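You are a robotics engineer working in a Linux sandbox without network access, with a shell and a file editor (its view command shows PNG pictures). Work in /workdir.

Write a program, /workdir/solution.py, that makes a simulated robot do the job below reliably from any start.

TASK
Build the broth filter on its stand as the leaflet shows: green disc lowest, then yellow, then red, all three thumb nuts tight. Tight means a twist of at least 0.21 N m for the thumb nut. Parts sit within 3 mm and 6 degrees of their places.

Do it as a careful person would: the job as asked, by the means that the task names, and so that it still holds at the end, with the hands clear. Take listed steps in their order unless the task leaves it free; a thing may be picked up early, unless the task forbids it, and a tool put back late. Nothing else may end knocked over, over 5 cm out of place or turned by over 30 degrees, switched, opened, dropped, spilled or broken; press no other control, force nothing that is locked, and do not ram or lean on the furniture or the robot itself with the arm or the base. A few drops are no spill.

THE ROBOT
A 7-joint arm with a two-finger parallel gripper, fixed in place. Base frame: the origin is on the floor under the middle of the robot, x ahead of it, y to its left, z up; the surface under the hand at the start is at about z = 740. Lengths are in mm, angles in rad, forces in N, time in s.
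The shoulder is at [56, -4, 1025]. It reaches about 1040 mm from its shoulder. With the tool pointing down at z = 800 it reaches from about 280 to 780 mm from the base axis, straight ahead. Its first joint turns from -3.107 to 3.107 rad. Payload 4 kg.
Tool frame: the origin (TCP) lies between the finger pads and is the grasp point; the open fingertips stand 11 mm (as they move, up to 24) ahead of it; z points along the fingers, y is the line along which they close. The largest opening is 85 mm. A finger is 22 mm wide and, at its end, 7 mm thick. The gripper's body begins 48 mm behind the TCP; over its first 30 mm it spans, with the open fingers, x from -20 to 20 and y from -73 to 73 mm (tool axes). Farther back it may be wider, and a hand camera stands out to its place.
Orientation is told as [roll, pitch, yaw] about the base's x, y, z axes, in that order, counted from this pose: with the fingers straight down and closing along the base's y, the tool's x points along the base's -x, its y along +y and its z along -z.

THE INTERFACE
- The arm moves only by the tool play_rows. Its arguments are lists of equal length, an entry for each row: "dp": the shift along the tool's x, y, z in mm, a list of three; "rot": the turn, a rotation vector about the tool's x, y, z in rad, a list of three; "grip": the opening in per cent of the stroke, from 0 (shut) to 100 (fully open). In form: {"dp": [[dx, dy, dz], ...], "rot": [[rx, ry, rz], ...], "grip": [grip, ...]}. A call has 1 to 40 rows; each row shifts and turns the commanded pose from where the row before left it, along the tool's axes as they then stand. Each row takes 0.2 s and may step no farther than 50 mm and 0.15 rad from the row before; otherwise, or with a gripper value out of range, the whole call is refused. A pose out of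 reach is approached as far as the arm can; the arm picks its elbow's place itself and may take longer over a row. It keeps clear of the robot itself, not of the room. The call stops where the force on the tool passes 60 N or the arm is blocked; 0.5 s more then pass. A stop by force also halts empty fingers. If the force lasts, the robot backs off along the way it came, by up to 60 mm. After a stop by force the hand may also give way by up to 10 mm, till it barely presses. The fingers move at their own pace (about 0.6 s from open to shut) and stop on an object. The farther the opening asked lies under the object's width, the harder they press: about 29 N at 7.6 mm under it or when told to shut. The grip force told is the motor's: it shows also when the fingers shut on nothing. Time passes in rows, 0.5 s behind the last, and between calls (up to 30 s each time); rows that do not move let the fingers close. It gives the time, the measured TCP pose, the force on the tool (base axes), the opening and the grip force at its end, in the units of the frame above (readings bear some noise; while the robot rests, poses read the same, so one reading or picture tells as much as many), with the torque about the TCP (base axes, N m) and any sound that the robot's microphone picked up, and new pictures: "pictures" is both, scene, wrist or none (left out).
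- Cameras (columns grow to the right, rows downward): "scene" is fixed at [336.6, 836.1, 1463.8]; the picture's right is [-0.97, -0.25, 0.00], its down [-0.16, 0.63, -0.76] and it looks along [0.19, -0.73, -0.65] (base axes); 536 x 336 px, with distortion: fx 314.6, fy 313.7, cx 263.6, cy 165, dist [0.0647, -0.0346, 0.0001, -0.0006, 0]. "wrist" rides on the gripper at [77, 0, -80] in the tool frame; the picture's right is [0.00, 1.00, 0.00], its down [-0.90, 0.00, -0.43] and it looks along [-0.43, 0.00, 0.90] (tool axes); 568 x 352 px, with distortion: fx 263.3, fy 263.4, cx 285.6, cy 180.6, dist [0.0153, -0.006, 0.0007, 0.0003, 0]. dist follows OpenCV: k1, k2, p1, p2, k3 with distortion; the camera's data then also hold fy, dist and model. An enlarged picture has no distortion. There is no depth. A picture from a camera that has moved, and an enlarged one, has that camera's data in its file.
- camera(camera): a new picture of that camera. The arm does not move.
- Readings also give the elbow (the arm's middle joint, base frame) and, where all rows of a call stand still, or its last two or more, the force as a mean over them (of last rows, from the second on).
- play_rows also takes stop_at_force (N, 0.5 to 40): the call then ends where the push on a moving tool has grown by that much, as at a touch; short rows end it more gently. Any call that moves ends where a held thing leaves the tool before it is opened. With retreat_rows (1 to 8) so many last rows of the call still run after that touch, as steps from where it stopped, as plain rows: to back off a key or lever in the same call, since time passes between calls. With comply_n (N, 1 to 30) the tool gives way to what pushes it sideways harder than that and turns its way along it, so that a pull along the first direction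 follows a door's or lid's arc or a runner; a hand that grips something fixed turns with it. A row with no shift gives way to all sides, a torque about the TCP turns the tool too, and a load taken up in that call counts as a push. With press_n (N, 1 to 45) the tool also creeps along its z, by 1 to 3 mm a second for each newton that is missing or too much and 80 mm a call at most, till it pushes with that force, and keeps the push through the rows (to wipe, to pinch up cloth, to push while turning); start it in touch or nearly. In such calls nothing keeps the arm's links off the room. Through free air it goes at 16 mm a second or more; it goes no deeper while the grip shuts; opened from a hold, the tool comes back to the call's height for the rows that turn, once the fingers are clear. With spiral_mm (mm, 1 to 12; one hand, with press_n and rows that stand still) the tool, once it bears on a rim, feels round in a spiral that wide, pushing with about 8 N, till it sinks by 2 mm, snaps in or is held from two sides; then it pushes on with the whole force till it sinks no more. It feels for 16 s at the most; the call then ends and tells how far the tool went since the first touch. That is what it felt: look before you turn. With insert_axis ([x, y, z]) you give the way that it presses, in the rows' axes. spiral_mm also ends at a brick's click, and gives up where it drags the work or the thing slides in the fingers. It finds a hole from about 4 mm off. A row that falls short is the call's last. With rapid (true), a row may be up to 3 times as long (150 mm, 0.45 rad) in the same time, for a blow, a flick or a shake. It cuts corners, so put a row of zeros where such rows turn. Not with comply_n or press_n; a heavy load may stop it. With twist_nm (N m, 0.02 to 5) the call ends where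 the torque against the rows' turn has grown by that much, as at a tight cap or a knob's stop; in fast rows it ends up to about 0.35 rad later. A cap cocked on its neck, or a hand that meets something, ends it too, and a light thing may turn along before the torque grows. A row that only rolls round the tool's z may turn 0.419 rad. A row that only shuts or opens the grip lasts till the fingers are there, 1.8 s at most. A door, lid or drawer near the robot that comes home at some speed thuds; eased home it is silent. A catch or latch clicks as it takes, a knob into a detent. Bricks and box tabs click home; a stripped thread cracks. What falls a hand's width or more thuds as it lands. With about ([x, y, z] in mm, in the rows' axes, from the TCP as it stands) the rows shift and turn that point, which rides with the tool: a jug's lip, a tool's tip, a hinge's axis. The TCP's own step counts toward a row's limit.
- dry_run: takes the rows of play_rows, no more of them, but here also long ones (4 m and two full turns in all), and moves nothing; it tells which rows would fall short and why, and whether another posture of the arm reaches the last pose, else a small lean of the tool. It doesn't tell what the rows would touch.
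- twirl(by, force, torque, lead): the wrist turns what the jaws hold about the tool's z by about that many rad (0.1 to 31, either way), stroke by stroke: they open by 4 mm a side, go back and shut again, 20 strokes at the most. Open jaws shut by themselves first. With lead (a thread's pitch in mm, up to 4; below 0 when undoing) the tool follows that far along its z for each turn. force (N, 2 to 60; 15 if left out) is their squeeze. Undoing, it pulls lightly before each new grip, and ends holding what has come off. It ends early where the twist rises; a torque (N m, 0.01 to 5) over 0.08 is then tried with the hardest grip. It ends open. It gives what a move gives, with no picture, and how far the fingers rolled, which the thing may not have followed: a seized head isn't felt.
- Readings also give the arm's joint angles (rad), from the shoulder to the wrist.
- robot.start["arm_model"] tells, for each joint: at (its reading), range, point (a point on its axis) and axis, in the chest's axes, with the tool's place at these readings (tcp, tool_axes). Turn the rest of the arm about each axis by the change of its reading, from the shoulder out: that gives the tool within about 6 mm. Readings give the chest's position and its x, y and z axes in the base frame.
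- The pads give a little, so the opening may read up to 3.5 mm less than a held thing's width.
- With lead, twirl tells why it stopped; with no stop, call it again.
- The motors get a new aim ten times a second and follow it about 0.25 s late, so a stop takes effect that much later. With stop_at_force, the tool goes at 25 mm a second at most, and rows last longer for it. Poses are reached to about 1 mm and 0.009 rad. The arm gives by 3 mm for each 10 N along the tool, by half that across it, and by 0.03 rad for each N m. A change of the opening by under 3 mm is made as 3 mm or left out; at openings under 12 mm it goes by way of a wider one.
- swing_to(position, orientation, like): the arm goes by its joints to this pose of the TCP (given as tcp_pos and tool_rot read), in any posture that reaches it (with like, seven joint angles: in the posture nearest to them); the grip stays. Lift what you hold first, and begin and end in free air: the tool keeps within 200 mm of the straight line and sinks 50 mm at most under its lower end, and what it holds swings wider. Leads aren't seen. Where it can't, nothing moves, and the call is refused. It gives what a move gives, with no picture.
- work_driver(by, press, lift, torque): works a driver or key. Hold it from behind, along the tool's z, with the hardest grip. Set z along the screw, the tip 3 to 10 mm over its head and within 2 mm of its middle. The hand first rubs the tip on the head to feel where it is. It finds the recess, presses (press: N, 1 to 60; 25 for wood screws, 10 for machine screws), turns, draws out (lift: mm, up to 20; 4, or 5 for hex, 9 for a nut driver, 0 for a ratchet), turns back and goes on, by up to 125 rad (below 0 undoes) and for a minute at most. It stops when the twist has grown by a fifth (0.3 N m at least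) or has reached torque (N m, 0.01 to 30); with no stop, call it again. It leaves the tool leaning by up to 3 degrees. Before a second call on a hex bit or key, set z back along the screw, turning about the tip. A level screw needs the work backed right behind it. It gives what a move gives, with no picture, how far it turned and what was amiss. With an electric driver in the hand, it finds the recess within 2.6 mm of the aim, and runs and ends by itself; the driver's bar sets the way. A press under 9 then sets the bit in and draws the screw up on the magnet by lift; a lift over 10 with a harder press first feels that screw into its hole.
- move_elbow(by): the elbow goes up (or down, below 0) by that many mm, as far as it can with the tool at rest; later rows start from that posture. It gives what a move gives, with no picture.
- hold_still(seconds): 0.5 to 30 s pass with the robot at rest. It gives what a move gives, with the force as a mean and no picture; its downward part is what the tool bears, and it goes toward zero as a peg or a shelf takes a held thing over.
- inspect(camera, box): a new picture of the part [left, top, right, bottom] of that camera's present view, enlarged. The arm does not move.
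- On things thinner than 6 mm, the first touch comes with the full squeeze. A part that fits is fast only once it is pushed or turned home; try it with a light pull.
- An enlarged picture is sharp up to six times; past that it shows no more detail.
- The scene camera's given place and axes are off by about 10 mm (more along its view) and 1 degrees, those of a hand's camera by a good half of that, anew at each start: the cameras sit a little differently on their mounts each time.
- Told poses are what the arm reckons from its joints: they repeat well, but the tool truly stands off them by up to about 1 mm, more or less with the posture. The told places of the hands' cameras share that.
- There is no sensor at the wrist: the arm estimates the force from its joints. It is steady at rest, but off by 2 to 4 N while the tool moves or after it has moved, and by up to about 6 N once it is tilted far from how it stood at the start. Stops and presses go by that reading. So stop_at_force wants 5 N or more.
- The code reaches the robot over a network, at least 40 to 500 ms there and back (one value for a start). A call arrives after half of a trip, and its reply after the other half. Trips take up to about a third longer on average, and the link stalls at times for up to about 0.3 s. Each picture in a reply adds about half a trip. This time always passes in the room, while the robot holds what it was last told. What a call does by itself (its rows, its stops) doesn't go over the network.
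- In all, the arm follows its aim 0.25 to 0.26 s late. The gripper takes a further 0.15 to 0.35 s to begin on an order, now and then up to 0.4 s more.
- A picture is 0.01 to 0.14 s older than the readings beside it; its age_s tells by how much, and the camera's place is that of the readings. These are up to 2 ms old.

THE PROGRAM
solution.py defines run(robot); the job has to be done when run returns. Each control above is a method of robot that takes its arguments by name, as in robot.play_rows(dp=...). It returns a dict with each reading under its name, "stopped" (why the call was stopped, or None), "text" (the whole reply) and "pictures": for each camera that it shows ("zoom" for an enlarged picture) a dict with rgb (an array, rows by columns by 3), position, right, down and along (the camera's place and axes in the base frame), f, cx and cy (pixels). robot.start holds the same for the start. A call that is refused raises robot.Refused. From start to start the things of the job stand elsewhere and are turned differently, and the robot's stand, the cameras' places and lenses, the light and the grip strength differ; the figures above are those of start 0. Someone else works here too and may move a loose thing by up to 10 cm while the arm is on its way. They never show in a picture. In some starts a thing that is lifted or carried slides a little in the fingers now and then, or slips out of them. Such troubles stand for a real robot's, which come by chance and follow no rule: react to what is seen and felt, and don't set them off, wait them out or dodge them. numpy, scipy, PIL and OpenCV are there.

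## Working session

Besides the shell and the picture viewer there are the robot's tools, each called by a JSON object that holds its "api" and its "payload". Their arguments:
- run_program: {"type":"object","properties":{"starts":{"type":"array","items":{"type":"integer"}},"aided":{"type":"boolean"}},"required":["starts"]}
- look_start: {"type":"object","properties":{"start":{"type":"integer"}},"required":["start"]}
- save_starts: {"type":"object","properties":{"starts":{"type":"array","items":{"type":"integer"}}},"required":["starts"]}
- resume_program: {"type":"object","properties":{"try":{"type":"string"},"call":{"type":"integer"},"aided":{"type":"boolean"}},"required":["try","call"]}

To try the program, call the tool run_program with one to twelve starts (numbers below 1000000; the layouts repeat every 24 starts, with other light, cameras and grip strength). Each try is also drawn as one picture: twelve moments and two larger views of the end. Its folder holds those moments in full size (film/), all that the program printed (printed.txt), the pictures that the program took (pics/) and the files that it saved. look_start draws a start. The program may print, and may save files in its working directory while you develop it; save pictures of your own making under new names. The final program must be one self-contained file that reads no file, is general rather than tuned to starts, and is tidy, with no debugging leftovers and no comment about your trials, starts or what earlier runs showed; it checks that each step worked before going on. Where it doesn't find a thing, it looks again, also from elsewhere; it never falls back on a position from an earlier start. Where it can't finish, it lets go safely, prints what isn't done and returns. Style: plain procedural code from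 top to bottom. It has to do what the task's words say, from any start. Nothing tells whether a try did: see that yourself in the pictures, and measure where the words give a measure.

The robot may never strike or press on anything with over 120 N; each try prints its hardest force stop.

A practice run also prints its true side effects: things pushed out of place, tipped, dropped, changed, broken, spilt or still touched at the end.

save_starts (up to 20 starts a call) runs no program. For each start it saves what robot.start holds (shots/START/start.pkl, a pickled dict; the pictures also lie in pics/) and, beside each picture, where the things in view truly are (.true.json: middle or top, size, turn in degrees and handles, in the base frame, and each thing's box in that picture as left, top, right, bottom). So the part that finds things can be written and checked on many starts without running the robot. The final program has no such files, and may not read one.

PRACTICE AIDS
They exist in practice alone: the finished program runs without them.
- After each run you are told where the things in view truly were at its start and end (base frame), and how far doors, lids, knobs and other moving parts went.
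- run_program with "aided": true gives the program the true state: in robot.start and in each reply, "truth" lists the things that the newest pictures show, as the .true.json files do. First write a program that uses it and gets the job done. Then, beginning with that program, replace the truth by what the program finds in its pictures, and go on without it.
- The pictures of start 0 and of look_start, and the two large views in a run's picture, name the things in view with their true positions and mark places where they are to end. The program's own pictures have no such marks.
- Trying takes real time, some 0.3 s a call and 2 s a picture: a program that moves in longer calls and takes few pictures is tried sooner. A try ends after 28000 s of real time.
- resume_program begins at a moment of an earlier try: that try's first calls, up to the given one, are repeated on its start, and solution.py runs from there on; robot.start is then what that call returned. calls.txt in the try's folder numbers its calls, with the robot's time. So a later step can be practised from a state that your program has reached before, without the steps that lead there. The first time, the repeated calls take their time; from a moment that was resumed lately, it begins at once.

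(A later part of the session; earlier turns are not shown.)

```bash
cd /workdir && wc -l src/*.py dev/*.py && cat build.sh
```

```text
    97 src/a_head.py
    91 src/b_parts.py
   287 src/c_arm.py
   251 src/d_see.py
   310 src/e_find.py
   229 src/f_look.py
   152 src/g_grasp.py
   162 src/h_skills.py
   115 src/i_nuts.py
   170 src/z_run.py
    40 dev/base0.py
    38 dev/data.py
    35 dev/e1.py
    18 dev/e10.py
    40 dev/e2.py
    43 dev/e3.py
     8 dev/e4.py
    22 dev/e5.py
    13 dev/e6.py
    23 dev/e7.py
    27 dev/e8.py
    38 dev/e9.py
    11 dev/ed.py
    59 dev/geo1.py
    12 dev/geo2.py
    34 dev/geo3.py
    49 dev/geo4.py
    21 dev/geo5.py
    15 dev/geo6.py
    20 dev/grid.py
    69 dev/hook.py
    12 dev/ortho.py
    20 dev/ov.py
    31 dev/t_find.py
    25 dev/t_hunt.py
    29 dev/t_rep.py
    16 dev/t_spot.py
  2632 total
#!/bin/bash
# build.sh            -> final solution.py ; build.sh dev [experiment files] -> with hooks
cd /workdir
if [ "$1" = dev ]; then shift; cat src/*.py dev/hook.py "$@" > solution.py; else cat src/*.py > solution.py; fi
python -c "import ast;ast.parse(open('solution.py').read())" && wc -l solution.py
```

```bash
cd /workdir && cat src/a_head.py src/b_parts.py src/c_arm.py
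```

```text
"""Builds the broth filter on its stand, in the order of the leaflet.

Lengths are in mm, angles in rad, forces in N. A pose is a 4 x 4 matrix in the base frame.
A part's own frame lies in the middle of its underside, with z up along its axis.
"""
from itertools import product
from types import SimpleNamespace as Record

import cv2
import numpy as np
from scipy.optimize import least_squares
from scipy.spatial import ConvexHull, cKDTree
from scipy.spatial.transform import Rotation

X, Y, Z = np.eye(3)
TABLE = 740.0
ROD_CIRCLE, ROD_TOP, PLATE_TOP, RECESS_FLOOR = 76.0, 268.0, 24.0, 18.0
BLOCK, BLOCK_TOP = (164.0, 124.0), 12.0
RODS = [ROD_CIRCLE * np.array([np.cos(a), np.sin(a), 0.0]) for a in np.radians([0, 120, 240])]
STROKE = 85.0

# All that the program knows at the moment: the arm's readings, the things, what is held.
now = Record()


class Trouble(Exception):
    """A step did not work out."""


# ---------------------------------------------------------------- poses

def unit(v):
    return v / np.maximum(np.linalg.norm(v, axis=-1, keepdims=True), 1e-9)


def wrap(angle):
    return (angle + np.pi) % (2 * np.pi) - np.pi


def shift(v):
    pose = np.eye(4)
    pose[:3, 3] = v
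    return pose


def turn(rotvec):
    pose = np.eye(4)
    pose[:3, :3] = cv2.Rodrigues(np.asarray(rotvec, float))[0]
    return pose


def turn_between(a, b):
    """The rotation vector, in the axes of pose a, that turns it into pose b."""
    return Rotation.from_matrix(a[:3, :3].T @ b[:3, :3]).as_rotvec()


def apply(pose, points):
    return np.asarray(points, float) @ pose[:3, :3].T + pose[:3, 3]


def inverse(pose):
    return np.linalg.inv(pose)


def heading_of(pose):
    return np.arctan2(pose[1, 0], pose[0, 0])


def tilt_of(pose):
    return np.arccos(np.clip(pose[2, 2], -1, 1))


def apart(a, b):
    """The level distance between two poses."""
    return np.linalg.norm(a[:2, 3] - b[:2, 3])


def is_near(a, b, within):
    """Whether two poses agree within so many mm, and in their turn within as many hundredths of a rad."""
    return max(np.linalg.norm(a[:3, 3] - b[:3, 3]), 100 * np.linalg.norm(turn_between(a, b))) < within


def hand_axes(heading, pitch=0.0):
    """Fingers down and the camera's side toward heading; a pitch over 0 raises that side."""
    return turn(Z * heading) @ turn(X * np.pi) @ turn(Y * pitch)


def between(a, b, shares):
    """Poses on the straight way from a to b."""
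    move, rotvec = b[:3, 3] - a[:3, 3], turn_between(a, b)
    return [shift(move * s) @ a @ turn(rotvec * s) for s in shares]


def circle(radius, height, count):
    a = np.arange(count) * 2 * np.pi / count
    return np.stack([radius * np.cos(a), radius * np.sin(a), np.full(count, float(height))], 1)


# ---------------------------------------------------------------- the parts' shapes

def turned(outline, rims, flanks=(), at=(0, 0, 0)):
    """A turned body: its (radius, height) outline, the rims and the flanks that show as edges."""
    section = np.zeros((1200, 240), np.uint8)
    cv2.fillPoly(section, [np.round(4 * np.array(outline) + [0, 8]).astype(np.int32)], 1)
    section = cv2.erode(section, np.ones((5, 5), np.uint8))
    return Record(outline=np.array(outline, float), rims=rims, flanks=flanks, section=section,
                  at=np.array(at, float))


def tube(inner, outer, low, high):
    return [(inner, low), (outer, low), (outer, high), (inner, high)]


def ears(low, high):
    rims = [(11.5, high - 0.3), (11.5, low + 0.3), (6.2, high), (4.4, high - 1.6)]
    return [turned(tube(4.6, 11.5, low, high - 0.4), rims, at=rod) for rod in RODS]


def shape(bodies, lines=(), filling=()):
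    """A part made of turned bodies, with its straight edges and a cloud of surface points."""
    cloud = [np.reshape(filling, (-1, 3))]
    for body in bodies:
        for a, b in zip(body.outline, np.roll(body.outline, -1, 0)):
            for radius, height in np.linspace(a, b, int(np.linalg.norm(b - a) / 9) + 1, endpoint=False):
                if radius > 0.8 * body.outline[:, 0].max():
                    cloud.append(body.at + circle(radius, height, max(6, int(radius * 0.8))))
    cloud = np.vstack(cloud)
    return Record(bodies=bodies, lines=lines, cloud=cloud, height=cloud[:, 2].max(),
                  radius=np.linalg.norm(cloud[:, :2], axis=1).max())


def arms(height):
    return [rod * share + Z * height for rod in RODS for share in (0.55, 0.65, 0.75)]


PLATE_CORNERS = np.array([[-65.0, -90, 0], [95, -90, 0], [95, 90, 0], [-65, 90, 0]])
DISC = shape([turned([(0, 12), (32, 12), (32, 0), (35, 0), (36, 1.3), (36, 24.7), (35, 26), (32, 26),
                      (32, 13), (0, 13)], [(36, 24.7), (32, 26), (36, 1.3)], [(36, 3, 23)])])
SHAPES = {
    "green": DISC, "yellow": DISC, "red": DISC,
    "sleeve": shape([turned(tube(4.8, 9, 0.4, 84.6), [(9, 84.5), (5.2, 85), (4.4, 84.2), (9, 0.5)],
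                            [(9, 3, 82)])]),
    "beaker": shape([turned([(0, 0), (32, 0), (32, 82), (30, 82), (30, 2), (0, 2)],
                            [(32, 81.7), (30.8, 81.7), (32, 0.7)], [(32, 5, 78)])]),
    "ring": shape([turned([(38.5, 0), (41.5, 0), (41.5, 18), (38.5, 18), (36.6, 16), (36.6, 10.5),
                           (32, 10.5), (32, 7.5), (36.6, 7.5), (36.6, 2)],
                          [(41.5, 17.8), (41.5, 0.2), (32, 10.3), (32, 7.7)], [(41.5, 2, 16)])]),
    "washer": shape([turned(tube(4.8, 11, 0.4, 7.6), [(11, 7.5), (11, 0.5), (5.3, 8), (4.45, 7.2)],
                            [(11, 2, 6)])]),
    "nut": shape([turned([(4.5, 0), (8, 0), (8, 5), (13.7, 5), (13.7, 16), (4.5, 16)],
                         [(13.6, 15.7), (13.6, 5.2), (5.1, 16), (4, 15), (8, 0.3)], [(13.9, 6, 15)])]),
    "funnel": shape([turned([(5.8, 0), (36, 0), (36, 25), (35, 26), (32, 26), (32, 11), (5.8, 4)],
                            [(36, 25), (31.8, 25.8), (5.8, 4), (36, 0.5)])] + ears(0, 11),
                    filling=arms(10)),
    "hopper": shape([turned([(32, 0), (36, 0), (36, 30), (43, 58), (40, 58), (32, 30)],
                            [(43, 57.8), (40, 58), (36, 0.7)])] + ears(11, 22), filling=arms(21)),
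    "stand": shape([turned(tube(0, 4, PLATE_TOP, ROD_TOP), [(3, ROD_TOP), (4, ROD_TOP - 1.6)],
                           [(4, 60, ROD_TOP - 3)], at=rod) for rod in RODS]
                   + [turned(tube(33.5, 36, RECESS_FLOOR, PLATE_TOP - 2), [(33.5, PLATE_TOP - 2)])],
                   lines=[(a + Z * h, b + Z * h) for a, b in zip(PLATE_CORNERS, np.roll(PLATE_CORNERS, -1, 0))
                          for h in (0, PLATE_TOP)],
                   filling=[(x, y, PLATE_TOP) for x in np.linspace(-65, 95, 15) for y in np.linspace(-90, 90, 17)]),
    "block": shape([], filling=[(x, y, BLOCK_TOP) for x in np.linspace(-0.5, 0.5, 24) * BLOCK[0]
                                for y in np.linspace(-0.5, 0.5, 18) * BLOCK[1]]),
    "peg": shape([turned(tube(0, 4, 0, 24), [])]),
    "rods": shape([turned(tube(0, 4, ROD_TOP - 90, ROD_TOP), [(3, ROD_TOP), (4, ROD_TOP - 19)],
                          [(4, ROD_TOP - 18, ROD_TOP - 2), (4, ROD_TOP - 80, ROD_TOP - 20)], at=rod) for rod in RODS]),
}
SYMMETRIC = ("green", "yellow", "red", "ring", "washer", "sleeve")
EARED = ("funnel", "hopper")
NEEDED = {"stand": 1, "sleeve": 3, "beaker": 1, "funnel": 1, "ring": 4, "green": 1, "yellow": 1, "red": 1,
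          "hopper": 1, "washer": 3, "nut": 3}



def loose(kind, pose, **more):
    """A thing that lies about. One that is built in also has a seat, which is its pose in the stand's frame."""
    return Record(kind=kind, pose=pose, seat=None, tried=[], **more)


def things_of(kind):
    return [thing for thing in now.things if thing.kind == kind]


def forget(thing):
    """Drops a thing from the known ones and notes where to look for it."""
    now.things = [other for other in now.things if other is not thing]
    now.last_seen[thing.kind] = thing.pose[:3, 3] * [1, 1, 0] + Z * TABLE

# ---------------------------------------------------------------- the arm

def note(reply):
    """Keeps the readings of a reply. The aim is the pose that the motors were last told."""
    now.pose = shift(reply["tcp_pos"])
    now.pose[:3, :3] = Rotation.from_euler("xyz", reply["tool_rot"]).as_matrix() @ np.diag([-1.0, 1, -1])
    now.aim = now.pose
    now.force = np.array(reply["contact_force"])
    now.twist = float(np.array(reply["wrist_torque"]) @ now.pose[:3, 2])
    now.gap = reply["finger_gap"]
    now.joints = np.array(reply["joint angles"])
    return reply


def learn_arm(start):
    """Takes the lengths of the arm's links from its model."""
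    model = start["arm_model"]
    point = np.array(model["point"]) + start["chest position"]
    now.shoulder = np.array([point[0, 0], point[0, 1], point[1, 2]])
    now.upper, now.fore = np.linalg.norm(point[3] - point[1]), np.linalg.norm(point[5] - point[3])
    now.wrist = np.linalg.norm(np.array(model["tcp"]) + start["chest position"] - point[5])


def posture(pose):
    """The joint angles for a tool pose with the elbow up, or None where it is too near a limit."""
    wrist = pose[:3, 3] - now.wrist * pose[:3, 2] - now.shoulder
    span = np.linalg.norm(wrist)
    cosine = (span ** 2 - now.upper ** 2 - now.fore ** 2) / (2 * now.upper * now.fore)
    if not np.cos(2.42) < cosine < np.cos(0.3):
        return None
    q1, q4 = np.arctan2(wrist[1], wrist[0]), np.arccos(cosine)
    q2 = np.arccos(wrist[2] / span) - np.arctan2(now.fore * np.sin(q4), now.upper + now.fore * cosine)
    m = (turn(Z * q1) @ turn(Y * (q2 + q4))).T @ pose @ turn(Z * np.pi)
    q5, q6, q7 = -np.arctan2(m[1, 2], m[0, 2]), np.arccos(m[2, 2]), -np.arctan2(m[2, 1], -m[2, 0])
    if q2 < -0.3 or abs(q1) > 2.2 or abs(q5) > 1.7 or not 0.35 < q6 < 1.98 or abs(q7) > 2.8:
        return None
    return np.array([q1, q2, 0, q4, q5, q6, q7])


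def arm_at(q):
    """The elbow's place and the tool's pose for joint angles."""
    elbow = (shift(now.shoulder) @ turn(Z * q[0]) @ turn(Y * q[1]) @ shift(Z * now.upper) @ turn(-Z * q[2]))
    tool = (elbow @ turn(Y * q[3]) @ shift(Z * now.fore) @ turn(-Z * q[4]) @ turn(Y * q[5])
            @ turn(-Z * (q[6] + np.pi)) @ shift(Z * now.wrist))
    return elbow[:3, 3], tool


def tip_reach(gap):
    """How far the fingertips stand ahead of the TCP at an opening."""
    return np.sqrt(57.2 ** 2 - (gap / 2 - 5.2) ** 2) - 32.9


def mirrored(boxes):
    return np.array(boxes + [((a[0], -b[1], a[2]), (b[0], -a[1], b[2])) for a, b in boxes], float)


def finger_outline(gap):
    """What the camera sees of the fingers, as boxes in the tool frame: (low corner, high corner)."""
    tip, half = tip_reach(gap), gap / 2
    return mirrored([((-11, half, tip - 40), (11, half + 7, tip)), ((-9, half, tip - 40), (9, half + 12.5, tip - 6)),
                     ((-18, half, tip - 60), (18, half + 30, tip - 40))])


def finger_boxes(gap):
    """The room that the fingers take, whose backs widen like wedges."""
    tip, half = tip_reach(gap), gap / 2
    return mirrored([((-11, half, tip - 40), (11, half + 7, tip))]
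                    + [((-9, half, tip - 40), (9, half + back, tip - up)) for up, back in ((6, 15), (15, 20), (27, 26))]
                    + [((-18, max(half - 12, 0), tip - 60), (18, half + 30, tip - 40)),
                       ((-18, 0, -105), (18, 60 + 13 * gap / STROKE, tip - 60))])


# The palm, the camera on its bracket, the housing behind it and the plug box on the far side.
HAND_BOXES = np.array([((-22, -40, -100), (22, 40, -48)), ((37, -14, -130), (98, 14, -81)),
                       ((35, -47, -168), (82, 47, -135)), ((-54, -19, -125), (-30, 19, -84))], float)


def hand_corners(gap):
    boxes = np.vstack([finger_boxes(gap), HAND_BOXES])
    corners = [np.stack([boxes[:, i, 0], boxes[:, j, 1], boxes[:, k, 2]], 1)
               for i in (0, 1) for j in (0, 1) for k in (0, 1)]
    return np.vstack(corners + [circle(46, -now.wrist, 8)])


def obstacles(leaving_out=()):
    """Surface points of all known things that stand still."""
    clouds = [apply(t.pose, SHAPES[t.kind].cloud) for t in now.things
              if t is not now.held and not any(t is other for other in leaving_out)]
    return np.vstack(clouds + [np.zeros(3)])


def segment_distance(points, a, b):
    share = np.clip((points - a) @ (b - a) / ((b - a) @ (b - a)), 0, 1)
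    return np.linalg.norm(points - a - share[:, None] * (b - a), axis=1).min()


def clearance(pose, gap, points, q=None, load=None):
    """How near the hand, its load (points in the tool frame) and the arm come to points."""
    local = apply(inverse(pose), points)
    room = min(60, segment_distance(local, -Z * 110, -Z * 250) - 39,
               segment_distance(local, -Z * 260, -Z * now.wrist) - 48)
    near = local[np.linalg.norm(local + Z * 40, axis=1) < 220]
    boxes = np.vstack([finger_boxes(gap), HAND_BOXES])
    if load is not None:
        boxes = np.vstack([boxes, [(load.min(0), load.max(0))]])
    if len(near):
        outside = np.maximum(boxes[:, 0] - near[:, None], near[:, None] - boxes[:, 1])
        room = min(room, np.sqrt((np.maximum(outside, 0) ** 2).sum(2).min()))
    if q is not None:
        elbow = arm_at(q)[0]
        room = min(room, segment_distance(points, elbow, apply(pose, -Z * now.wrist)) - 65,
                   segment_distance(points, now.shoulder, elbow) - 70)
    return room


def overhang(pose, gap):
    """How far the hand stands out over the area that the things span, toward walls and leaflet."""
    corners = apply(pose, hand_corners(gap))[:, :2]
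    return max(0.0, (corners @ now.area[:, :2].T + now.area[:, 2]).max())


def play(poses, gaps=None, **options):
    """Runs the tool through poses, with an opening for each. Returns why it was stopped, or None."""
    gaps = [now.opening] * len(poses) if gaps is None else gaps
    for first in range(0, len(poses), 40):
        path, now.opening = [now.aim] + poses[first:first + 40], gaps[first:first + 40][-1]
        steps = list(zip(path, path[1:]))
        reply = note(now.robot.play_rows(
            dp=[(a[:3, :3].T @ (b[:3, 3] - a[:3, 3])).round(4).tolist() for a, b in steps],
            rot=[turn_between(a, b).round(6).tolist() for a, b in steps],
            grip=[100 * gap / STROKE for gap in gaps[first:first + 40]], **options))
        if now.held is not None:
            check_hold()
        if reply["stopped"]:
            return reply["stopped"]
        if "out of reach" not in reply["text"]:
            lag = np.linalg.norm(now.pose[:3, 3] - path[-1][:3, 3])
            now.aim = between(path[-1], now.pose, [0.3 / max(1.2, lag)])[0] if lag < 12 else now.pose
    return None


def paced(way, step):
    """Rows along a list of poses, at most step apart and eased in and out."""
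    lengths = [max(np.linalg.norm(b[:3, 3] - a[:3, 3]) / step, np.linalg.norm(turn_between(a, b)) / 0.13, 1e-6)
               for a, b in zip(way, way[1:])]
    marks = np.r_[0, np.cumsum(lengths)]
    count = int(np.ceil(marks[-1])) + (1 if marks[-1] > 1 else 0)
    speeds = np.ones(count)
    speeds[[0, -1]] = 0.5
    rows = []
    for mark in np.cumsum(speeds) / speeds.sum() * marks[-1]:
        i = min(np.searchsorted(marks, mark), len(lengths)) - 1
        rows += between(way[i], way[i + 1], [(mark - marks[i]) / lengths[i]])
    return rows


def move(pose, step=30.0, **options):
    """Goes straight to a pose. Returns why it was stopped, or None."""
    return play(paced([now.aim, pose], step), **options)


def feel_to(pose, force, step=5.0):
    """Goes gently to a pose. Tells whether it met something: the force reading is rough, so a touch has to repeat."""
    touch = None
    for _ in range(5):
        stopped = move(pose, step, stop_at_force=force)
        if not stopped:
            return False
        if "force" not in stopped or (touch is not None and is_near(now.pose, touch, 1.3)):
            break
        touch = now.pose
    return True


def set_gap(gap):
    play([now.aim], [float(np.clip(gap, 0, STROKE))])


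def raised(pose, height):
    """The pose lifted to a height, and drawn toward the robot as far as its reach asks."""
    inward = unit((now.shoulder - pose[:3, 3]) * [1, 1, 0])
    for pull in (0, 20, -20, 40, -40, 70, -70, 100, 140, 180, 230):
        lifted = shift(Z * max(0, height - pose[2, 3]) + inward * pull) @ pose
        if posture(lifted) is not None:
            return lifted
    return None


def rise(by, step=30.0):
    """Goes up by so much, or by as much of it as the arm can."""
    for share in (1, 0.8, 0.6, 0.4):
        pose = raised(now.aim, now.aim[2, 3] + by * share)
        if pose is not None:
            return move(pose, step)
    return move(shift(Z * by / 2) @ now.aim, step)


def straight_way(a, b):
    return between(a, b, np.linspace(0, 1, int(np.linalg.norm(b[:3, 3] - a[:3, 3]) / 9) + 2))


def joint_way(a, b):
    """Poses between two reachable ones, as the joints turn evenly."""
    qa, qb = posture(a), posture(b)
    count = int(np.abs(qb - qa).max() / 0.05 + np.linalg.norm(b[:3, 3] - a[:3, 3]) / 9) + 2
    return [arm_at(q)[1] for q in np.linspace(qa, qb, count)]


def load_points():
    return None if now.held is None else apply(now.in_hand, SHAPES[now.held.kind].cloud)


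def spare_room(legs, gap, points, load, least):
    """By how much a way of three legs (up, across, down) stays farther from the things than it has to."""
    start, goal = legs[0][0], legs[2][-1]
    near = [min(28.0, clearance(pose, gap, points, posture(pose), load)) - 3 for pose in (start, goal)]
    allowed = max(overhang(start, gap), overhang(goal, gap), 60) + 10
    spare = np.inf
    for number, leg in enumerate(legs):
        i = 0
        while i < len(leg) and spare > least:
            pose = leg[i]
            room = clearance(pose, gap, points, posture(pose), load)
            if room < min(near + [9]):
                return -np.inf
            wanted = (near[0], min(28, near[0] + apart(pose, start) / 5, near[1] + apart(pose, goal) / 5), near[1])[number]
            spare = min(spare, room - wanted, (allowed - overhang(pose, gap)) / 4,
                        pose[2, 3] - min(start[2, 3], goal[2, 3], TABLE + 170) + 12)
            i += max(1, int(room / 14))
    return spare


def way_to(goal):
    """The lowest way to a pose that keeps clear of the things."""
    start, points, load = now.aim, obstacles(), load_points()
    gap = max(now.gap, now.opening)
    best = (-25, None)
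    lowest = max(min(start[2, 3], goal[2, 3]), TABLE + 190 if apart(start, goal) > 70 else 0)
    for height in np.arange(lowest, max(start[2, 3], goal[2, 3], 1170) + 40, 40):
        for pulls in ((0, 0), (0, 90), (90, 0), (90, 90)):
            a, b = (raised(shift(unit((now.shoulder - p[:3, 3]) * [1, 1, 0]) * pull) @ p, height)
                    for p, pull in zip((start, goal), pulls))
            if a is None or b is None:
                continue
            legs = [straight_way(start, a), joint_way(a, b), straight_way(b, goal)]
            spare = spare_room(legs, gap, points, load, best[0])
            if spare > best[0]:
                best = (spare, legs[0] + legs[1] + legs[2])
            if spare >= 0:
                return best[1]
    if best[1] is None:
        raise Trouble("there is no clear way for the arm")
    return best[1]


def travel(goal):
    """Goes to a pose round or over the things. Where there is most room, a strayed elbow is put back up."""
    way, stopped = way_to(goal), None
    if abs(now.joints[2]) > 0.4:
        points, load = obstacles(), load_points()
        room = [clearance(pose, now.gap, points, None, load) for pose in way[::4]]
        if max(room) > 45:
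            i = 4 * int(np.argmax(room))
            stopped = (i and play(paced(way[:i + 1], 42.0))) or swing(way[i])
            way = [now.aim] + way[min(i + 1, len(way) - 1):]
    stopped = stopped or play(paced(way, 42.0))
    if not stopped and not is_near(now.pose, goal, 8):
        stopped = swing(goal)
    if stopped:
        raise Trouble(f"the arm was stopped on its way ({stopped})")


def swing(pose):
    """Goes to a pose by the joints, with the elbow up. Returns why it was stopped, or None."""
    if posture(pose) is None:
        return None
    angles = Rotation.from_matrix(pose[:3, :3] @ np.diag([-1.0, 1, -1])).as_euler("xyz")
    try:
        reply = note(now.robot.swing_to(position=pose[:3, 3].tolist(), orientation=angles.tolist(),
                                        like=posture(pose).tolist()))
    except now.robot.Refused:
        return None
    if is_near(now.pose, pose, 2.5):
        now.aim = pose
    return reply["stopped"]
```

```bash
cd /workdir && cat src/d_see.py
```

```text
# ---------------------------------------------------------------- pictures and edge fitting

CAMERA = shift([77, 0, -80]) @ turn(-Y * 0.4423) @ turn(Z * np.pi / 2)


def view_of(picture):
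    """An undistorted picture with its camera's data."""
    focal = np.array([picture["f"], picture.get("fy", picture["f"])])
    centre = np.array([picture["cx"], picture["cy"]]) - 0.5
    rgb = np.asarray(picture["rgb"])
    if picture.get("dist") is not None:
        lens = np.array([[focal[0], 0, centre[0]], [0, focal[1], centre[1]], [0, 0, 1]])
        maps = cv2.initUndistortRectifyMap(lens, np.array(picture["dist"], float), None, lens,
                                           rgb.shape[1::-1], cv2.CV_32FC1)
        rgb = cv2.remap(rgb, *maps, cv2.INTER_LINEAR, borderMode=cv2.BORDER_REPLICATE)
    told = shift(picture["position"])
    told[:3, :3] = Rotation.from_matrix(np.array([picture[k] for k in ("right", "down", "along")]).T).as_matrix()
    covers = [(t.kind, now.pose @ now.in_hand if t is now.held else t.pose) for t in now.things
              if t is now.held or t.seat is not None]
    return Record(rgb=rgb, tone=np.log(rgb.astype(np.float32) + 20), focal=focal, centre=centre, told=told,
                  tool=now.pose, gap=now.gap, covers=covers, slopes={})


def eye_of(view):
    """The true pose of a view's camera."""
    return view.told @ now.mount


def project(view, points):
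    local = apply(inverse(eye_of(view)), points)
    return local[..., :2] / np.maximum(local[..., 2:], 1) * view.focal + view.centre


def sample(image, pixels):
    flat = pixels.reshape(len(pixels), -1, 2).astype(np.float32)
    values = cv2.remap(image, flat, None, cv2.INTER_LINEAR, borderMode=cv2.BORDER_REPLICATE)
    return values.reshape(pixels.shape[:-1] + image.shape[2:])


def photo():
    return view_of(now.robot.camera(camera="wrist")["pictures"]["wrist"])


def close_up(points, margin):
    """An enlarged picture of the points, with a margin in mm around them."""
    rows, columns = now.lens.rgb.shape[:2]
    local = apply(inverse(now.pose @ CAMERA @ now.mount), points)
    local = local[local[:, 2] > 30]
    if len(local) == 0:
        return photo()
    pixels = local[:, :2] / local[:, 2:] * now.lens.focal + now.lens.centre
    low, high = pixels.min(0), pixels.max(0)
    half = np.maximum((high - low) / 2 + margin * now.lens.focal / local[:, 2].min(), [45, 28])
    box = np.r_[np.maximum((low + high) / 2 - half, 0), np.minimum((low + high) / 2 + half, [columns, rows])]
    if min(box[2:] - box[:2]) < 20:
        return photo()
    return view_of(now.robot.inspect(camera="wrist", box=[int(b) for b in box])["pictures"]["zoom"])


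def in_sight(view, points):
    """Which points lie within the picture and are not behind a finger."""
    pixels = project(view, points)
    seen = np.all((pixels > 3) & (pixels < np.array(view.rgb.shape[1::-1]) - 4), axis=-1)
    to_tool = inverse(view.tool)
    eye = apply(to_tool, eye_of(view)[:3, 3])
    rays = apply(to_tool, points) - eye + 1e-9
    for low, high in finger_outline(view.gap):
        a, b = (low - now.doubt - eye) / rays, (high + now.doubt - eye) / rays
        seen &= np.minimum(a, b).max(-1) > np.minimum(np.maximum(a, b).min(-1), 1)
    return seen


def is_hidden(points, eye, part):
    """Which points lie behind a part as seen from eye, all in the part's frame."""
    hidden = np.zeros(len(points), bool)
    rays = unit(eye - points)
    for body in part.bodies:
        (_, low), (radius, high) = body.outline.min(0), body.outline.max(0)
        middle, reach = body.at + Z * (low + high) / 2, np.hypot(radius, (high - low) / 2)
        nearest = ((middle - points) * rays).sum(1)
        close = (np.linalg.norm(points + nearest[:, None] * rays - middle, axis=1) < reach) & (nearest > -reach)
        depths = np.maximum(nearest[close, None] - reach, 0.6) + np.arange(0, 2 * reach, 1.2)
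        way = points[close, None] + rays[close, None] * depths[..., None] - body.at
        column = np.minimum(4 * np.linalg.norm(way[..., :2], axis=-1), 239)
        row = np.clip(4 * way[..., 2] + 8, 0, 1199)
        hidden[close] |= body.section[np.round(row).astype(int), np.round(column).astype(int)].any(1)
    return hidden


def edges_of(kind, pose, view):
    """Points on the edges of a part that a view shows, and the edges' directions, in the part's frame."""
    part = SHAPES[kind]
    eye = apply(inverse(pose), eye_of(view)[:3, 3])
    points, tangents = [], []
    for body in part.bodies:
        for radius, height in body.rims:
            rim = circle(radius, height, int(16 + 1.8 * radius))
            points.append(body.at + rim)
            tangents.append(unit(np.cross(Z, rim)))
        toward = (eye - body.at) * [1, 1, 0]
        for radius, low, high in body.flanks:
            cosine = radius / max(np.linalg.norm(toward), 1e-9)
            for side in (-1, 1) if cosine < 0.8 else ():
                out = radius * apply(turn(Z * side * np.arccos(cosine)), unit(toward))
                heights = np.linspace(low, high, int(2 + min(22, (high - low) / 2.5)))
                points.append(body.at + out + heights[:, None] * Z)
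                tangents.append(np.tile(Z, (len(heights), 1)))
    for a, b in part.lines:
        if a[2] > 0 or np.cross(b - a, Z) @ (eye - a) > 0:
            points.append(np.linspace(a, b, 32)[1:-1])
            tangents.append(np.tile(unit(b - a), (30, 1)))
    points, tangents = np.vstack(points), np.vstack(tangents)
    seen = in_sight(view, apply(pose, points))
    points, tangents = points[seen], tangents[seen]
    others = [(k, p) for k, p in view.covers if k != kind or np.linalg.norm(p[:3, 3] - pose[:3, 3]) > 16]
    for other, other_pose in [(kind, pose)] + others:
        into = inverse(other_pose) @ pose
        seen = ~is_hidden(apply(into, points), apply(into, eye), SHAPES[other])
        points, tangents = points[seen], tangents[seen]
    return points, tangents


def across_edges(view, points, tangents):
    """Directions across edges as a view sees them, and the size of a pixel there."""
    rays = points - eye_of(view)[:3, 3]
    return unit(np.cross(tangents, rays)), np.median(rays @ eye_of(view)[:3, 2]) / view.focal[0]


def slopes_of(view, sigma):
    """How a picture's tone changes to the right and downward, when it is blurred by about sigma pixels."""
    sigma = 1.25 ** round(np.log(max(1.0, sigma)) / np.log(1.25))
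    if sigma not in view.slopes:
        tone = cv2.GaussianBlur(view.tone, (0, 0), sigma)
        view.slopes[sigma] = [cv2.Sobel(tone, cv2.CV_32F, dx, 1 - dx, ksize=1) * sigma for dx in (1, 0)]
        view.slopes = dict(list(view.slopes.items())[-3:])
    return view.slopes[sigma]


def edge_scores(view, kind, pose, trials, blur):
    """How well a part's edges lie on the picture's for each of some trial poses near a pose."""
    points, tangents = edges_of(kind, pose, view)
    if len(points) < 12:
        return np.zeros(len(trials))
    keep = slice(None, None, len(points) // 220 + 1)
    points, tangents = points[keep], tangents[keep]
    pixel = across_edges(view, apply(pose, points), tangents @ pose[:3, :3].T)[1]
    slopes = slopes_of(view, blur / pixel)
    world = points @ trials[:, :3, :3].transpose(0, 2, 1) + trials[:, None, :3, 3]
    pixels = project(view, world)
    along = unit(project(view, world + 0.1 * tangents @ trials[:, :3, :3].transpose(0, 2, 1)) - pixels)
    du, dv = (sample(slope, pixels) for slope in slopes)
    crossing = np.sqrt(((du * along[..., 1:] - dv * along[..., :1]) ** 2).mean(-1))
    lengthwise = np.sqrt(((du * along[..., :1] + dv * along[..., 1:]) ** 2).mean(-1))
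    return (np.maximum(crossing - lengthwise, 0) / (crossing + 0.05)).mean(1)


def best_shift(view, kind, pose, reach, axes=(X, Y)):
    """The pose, shifted along two axes by up to reach, at which a part's edges fit best; the nearer the likelier."""
    step = max(0.5, reach / 14)
    while True:
        grid = np.arange(-np.ceil(reach / step), np.ceil(reach / step) + 1) * step
        shifts = np.array([a * axes[0] + b * axes[1] for a in grid for b in grid])
        trials = np.array([shift(s) @ pose for s in shifts])
        scores = edge_scores(view, kind, pose, trials, 0.55 * step)
        pose = trials[(scores * (1 - 0.06 * np.linalg.norm(shifts, axis=1) / reach)).argmax()]
        if step <= 0.5:
            return pose
        reach, step = 1.5 * step, max(0.5, step / 2.5)


def middle_of(kind, pose):
    return apply(pose, Z * SHAPES[kind].height / 2)


def rested(kind, poses, floor):
    """Poses raised or lowered till the part just touches a level floor."""
    poses, up = np.array(poses), np.array(poses)[..., 2, :3]
    slant = np.hypot(up[..., :1], up[..., 1:2])
    lows = [up @ body.at + (up[..., 2:] * body.outline[:, 1] - slant * body.outline[:, 0]).min(-1)
            for body in SHAPES[kind].bodies]
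    poses[..., 2, 3] = floor - np.min(lows, axis=0)
    return poses


def home_in(view, kind, pose, frame, spreads, floor=None):
    """Tries poses scattered ever more closely round the best so far, along and about the axes of frame."""
    scatter = np.random.default_rng(0).normal(size=(240, 6)) * spreads
    scatter[0], half, axes = 0, Z * SHAPES[kind].height / 2, frame[:3, :3]
    while True:
        trials = np.tile(np.eye(4), (len(scatter), 1, 1))
        trials[:, :3, :3] = Rotation.from_rotvec(scatter[:, 3:] @ axes.T).as_matrix() @ pose[:3, :3]
        trials[:, :3, 3] = middle_of(kind, pose) + scatter[:, :3] @ axes.T - trials[:, :3, :3] @ half
        trials = trials if floor is None else rested(kind, trials, floor)
        spread = scatter[:, :3].std(0).max()
        scores = edge_scores(view, kind, pose, trials, 0.2 + 0.5 * spread)
        pose, scatter = trials[scores.argmax()], -0.68 * scatter
        if spread < 0.35:
            return pose, scores.max()


def edge_offsets(view, kind, pose, window):
    """For points on a part's edges: the way across, how far off the picture's edge is, and a weight."""
    points, tangents = edges_of(kind, pose, view)
    if len(points) < 12:
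        return np.zeros((0, 3)), np.zeros((0, 3)), np.zeros(0), np.zeros(0)
    points, tangents = apply(pose, points), tangents @ pose[:3, :3].T
    across, pixel = across_edges(view, points, tangents)
    window = max(window, 1.5 * pixel)
    steps = np.arange(-np.ceil(4 * window / pixel) - 2, np.ceil(4 * window / pixel) + 3) * pixel / 2
    grid = (points[:, None, None] + across[:, None, None] * steps[:, None, None]
            + tangents[:, None, None] * (np.arange(-2, 3) * 1.2 * pixel)[:, None])
    profile = sample(cv2.GaussianBlur(view.tone, (0, 0), 0.9), project(view, grid)).mean(2)
    slope = np.sqrt(((profile[:, 2:] - profile[:, :-2]) ** 2).mean(-1))
    left, middle, right = slope[:, :-2], slope[:, 1:-1], slope[:, 2:]
    peaks = np.where((middle >= left) & (middle > right), middle, 0)
    pick = (np.sqrt(peaks) * np.exp(-0.5 * (steps[2:-2] / window) ** 2)).argmax(1)
    left, middle, right, peak = (a[np.arange(len(pick)), pick] for a in (left, middle, right, peaks))
    offsets = steps[2:-2][pick] + pixel / 4 * np.clip((left - right) / np.minimum(left - 2 * middle + right, -1e-9), -1, 1)
    weights = peak ** 2 / (peak ** 2 + 0.015 ** 2) / (1 + (offsets / (0.6 * window)) ** 2) ** 2
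    return points, across, offsets, weights


def fit(views, kind, pose, freedom, frame=None, mount_freedom=None):
    """Draws a part's pose onto the edges in views. Returns it and the share of its edges that fit.

    freedom tells how far it may plausibly shift along and turn about the axes of frame.
    With mount_freedom, the camera's place on the hand is corrected as well.
    """
    frame = shift(pose[:3, 3]) if frame is None else frame
    scale = np.r_[freedom, np.zeros(6) if mount_freedom is None else mount_freedom]
    total = np.zeros(12)
    for window in (1.2, 0.9, 0.6, 0.45, 0.35, 0.35):
        normal, target, shares = np.eye(12), -total, []
        for view in views:
            points, across, offsets, weights = edge_offsets(view, kind, pose, window)
            rows = []
            for sign, axes in ((1, frame), (-1, eye_of(view))):
                way = across @ axes[:3, :3]
                rows += [sign * way, sign * np.cross(apply(inverse(axes), points), way)]
            rows = np.hstack(rows) * scale / 0.6
            normal += rows.T @ (rows * weights[:, None])
            target = target + rows.T @ (offsets / 0.6 * weights)
            shares.append(weights.mean() if len(weights) else 0.0)
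        step = np.linalg.solve(normal, target)
        total += step
        step = step * scale
        pose = frame @ shift(step[:3]) @ turn(step[3:6]) @ inverse(frame) @ pose
        now.mount = now.mount @ shift(step[6:9]) @ turn(step[9:])
    return pose, float(np.mean(shares))
```

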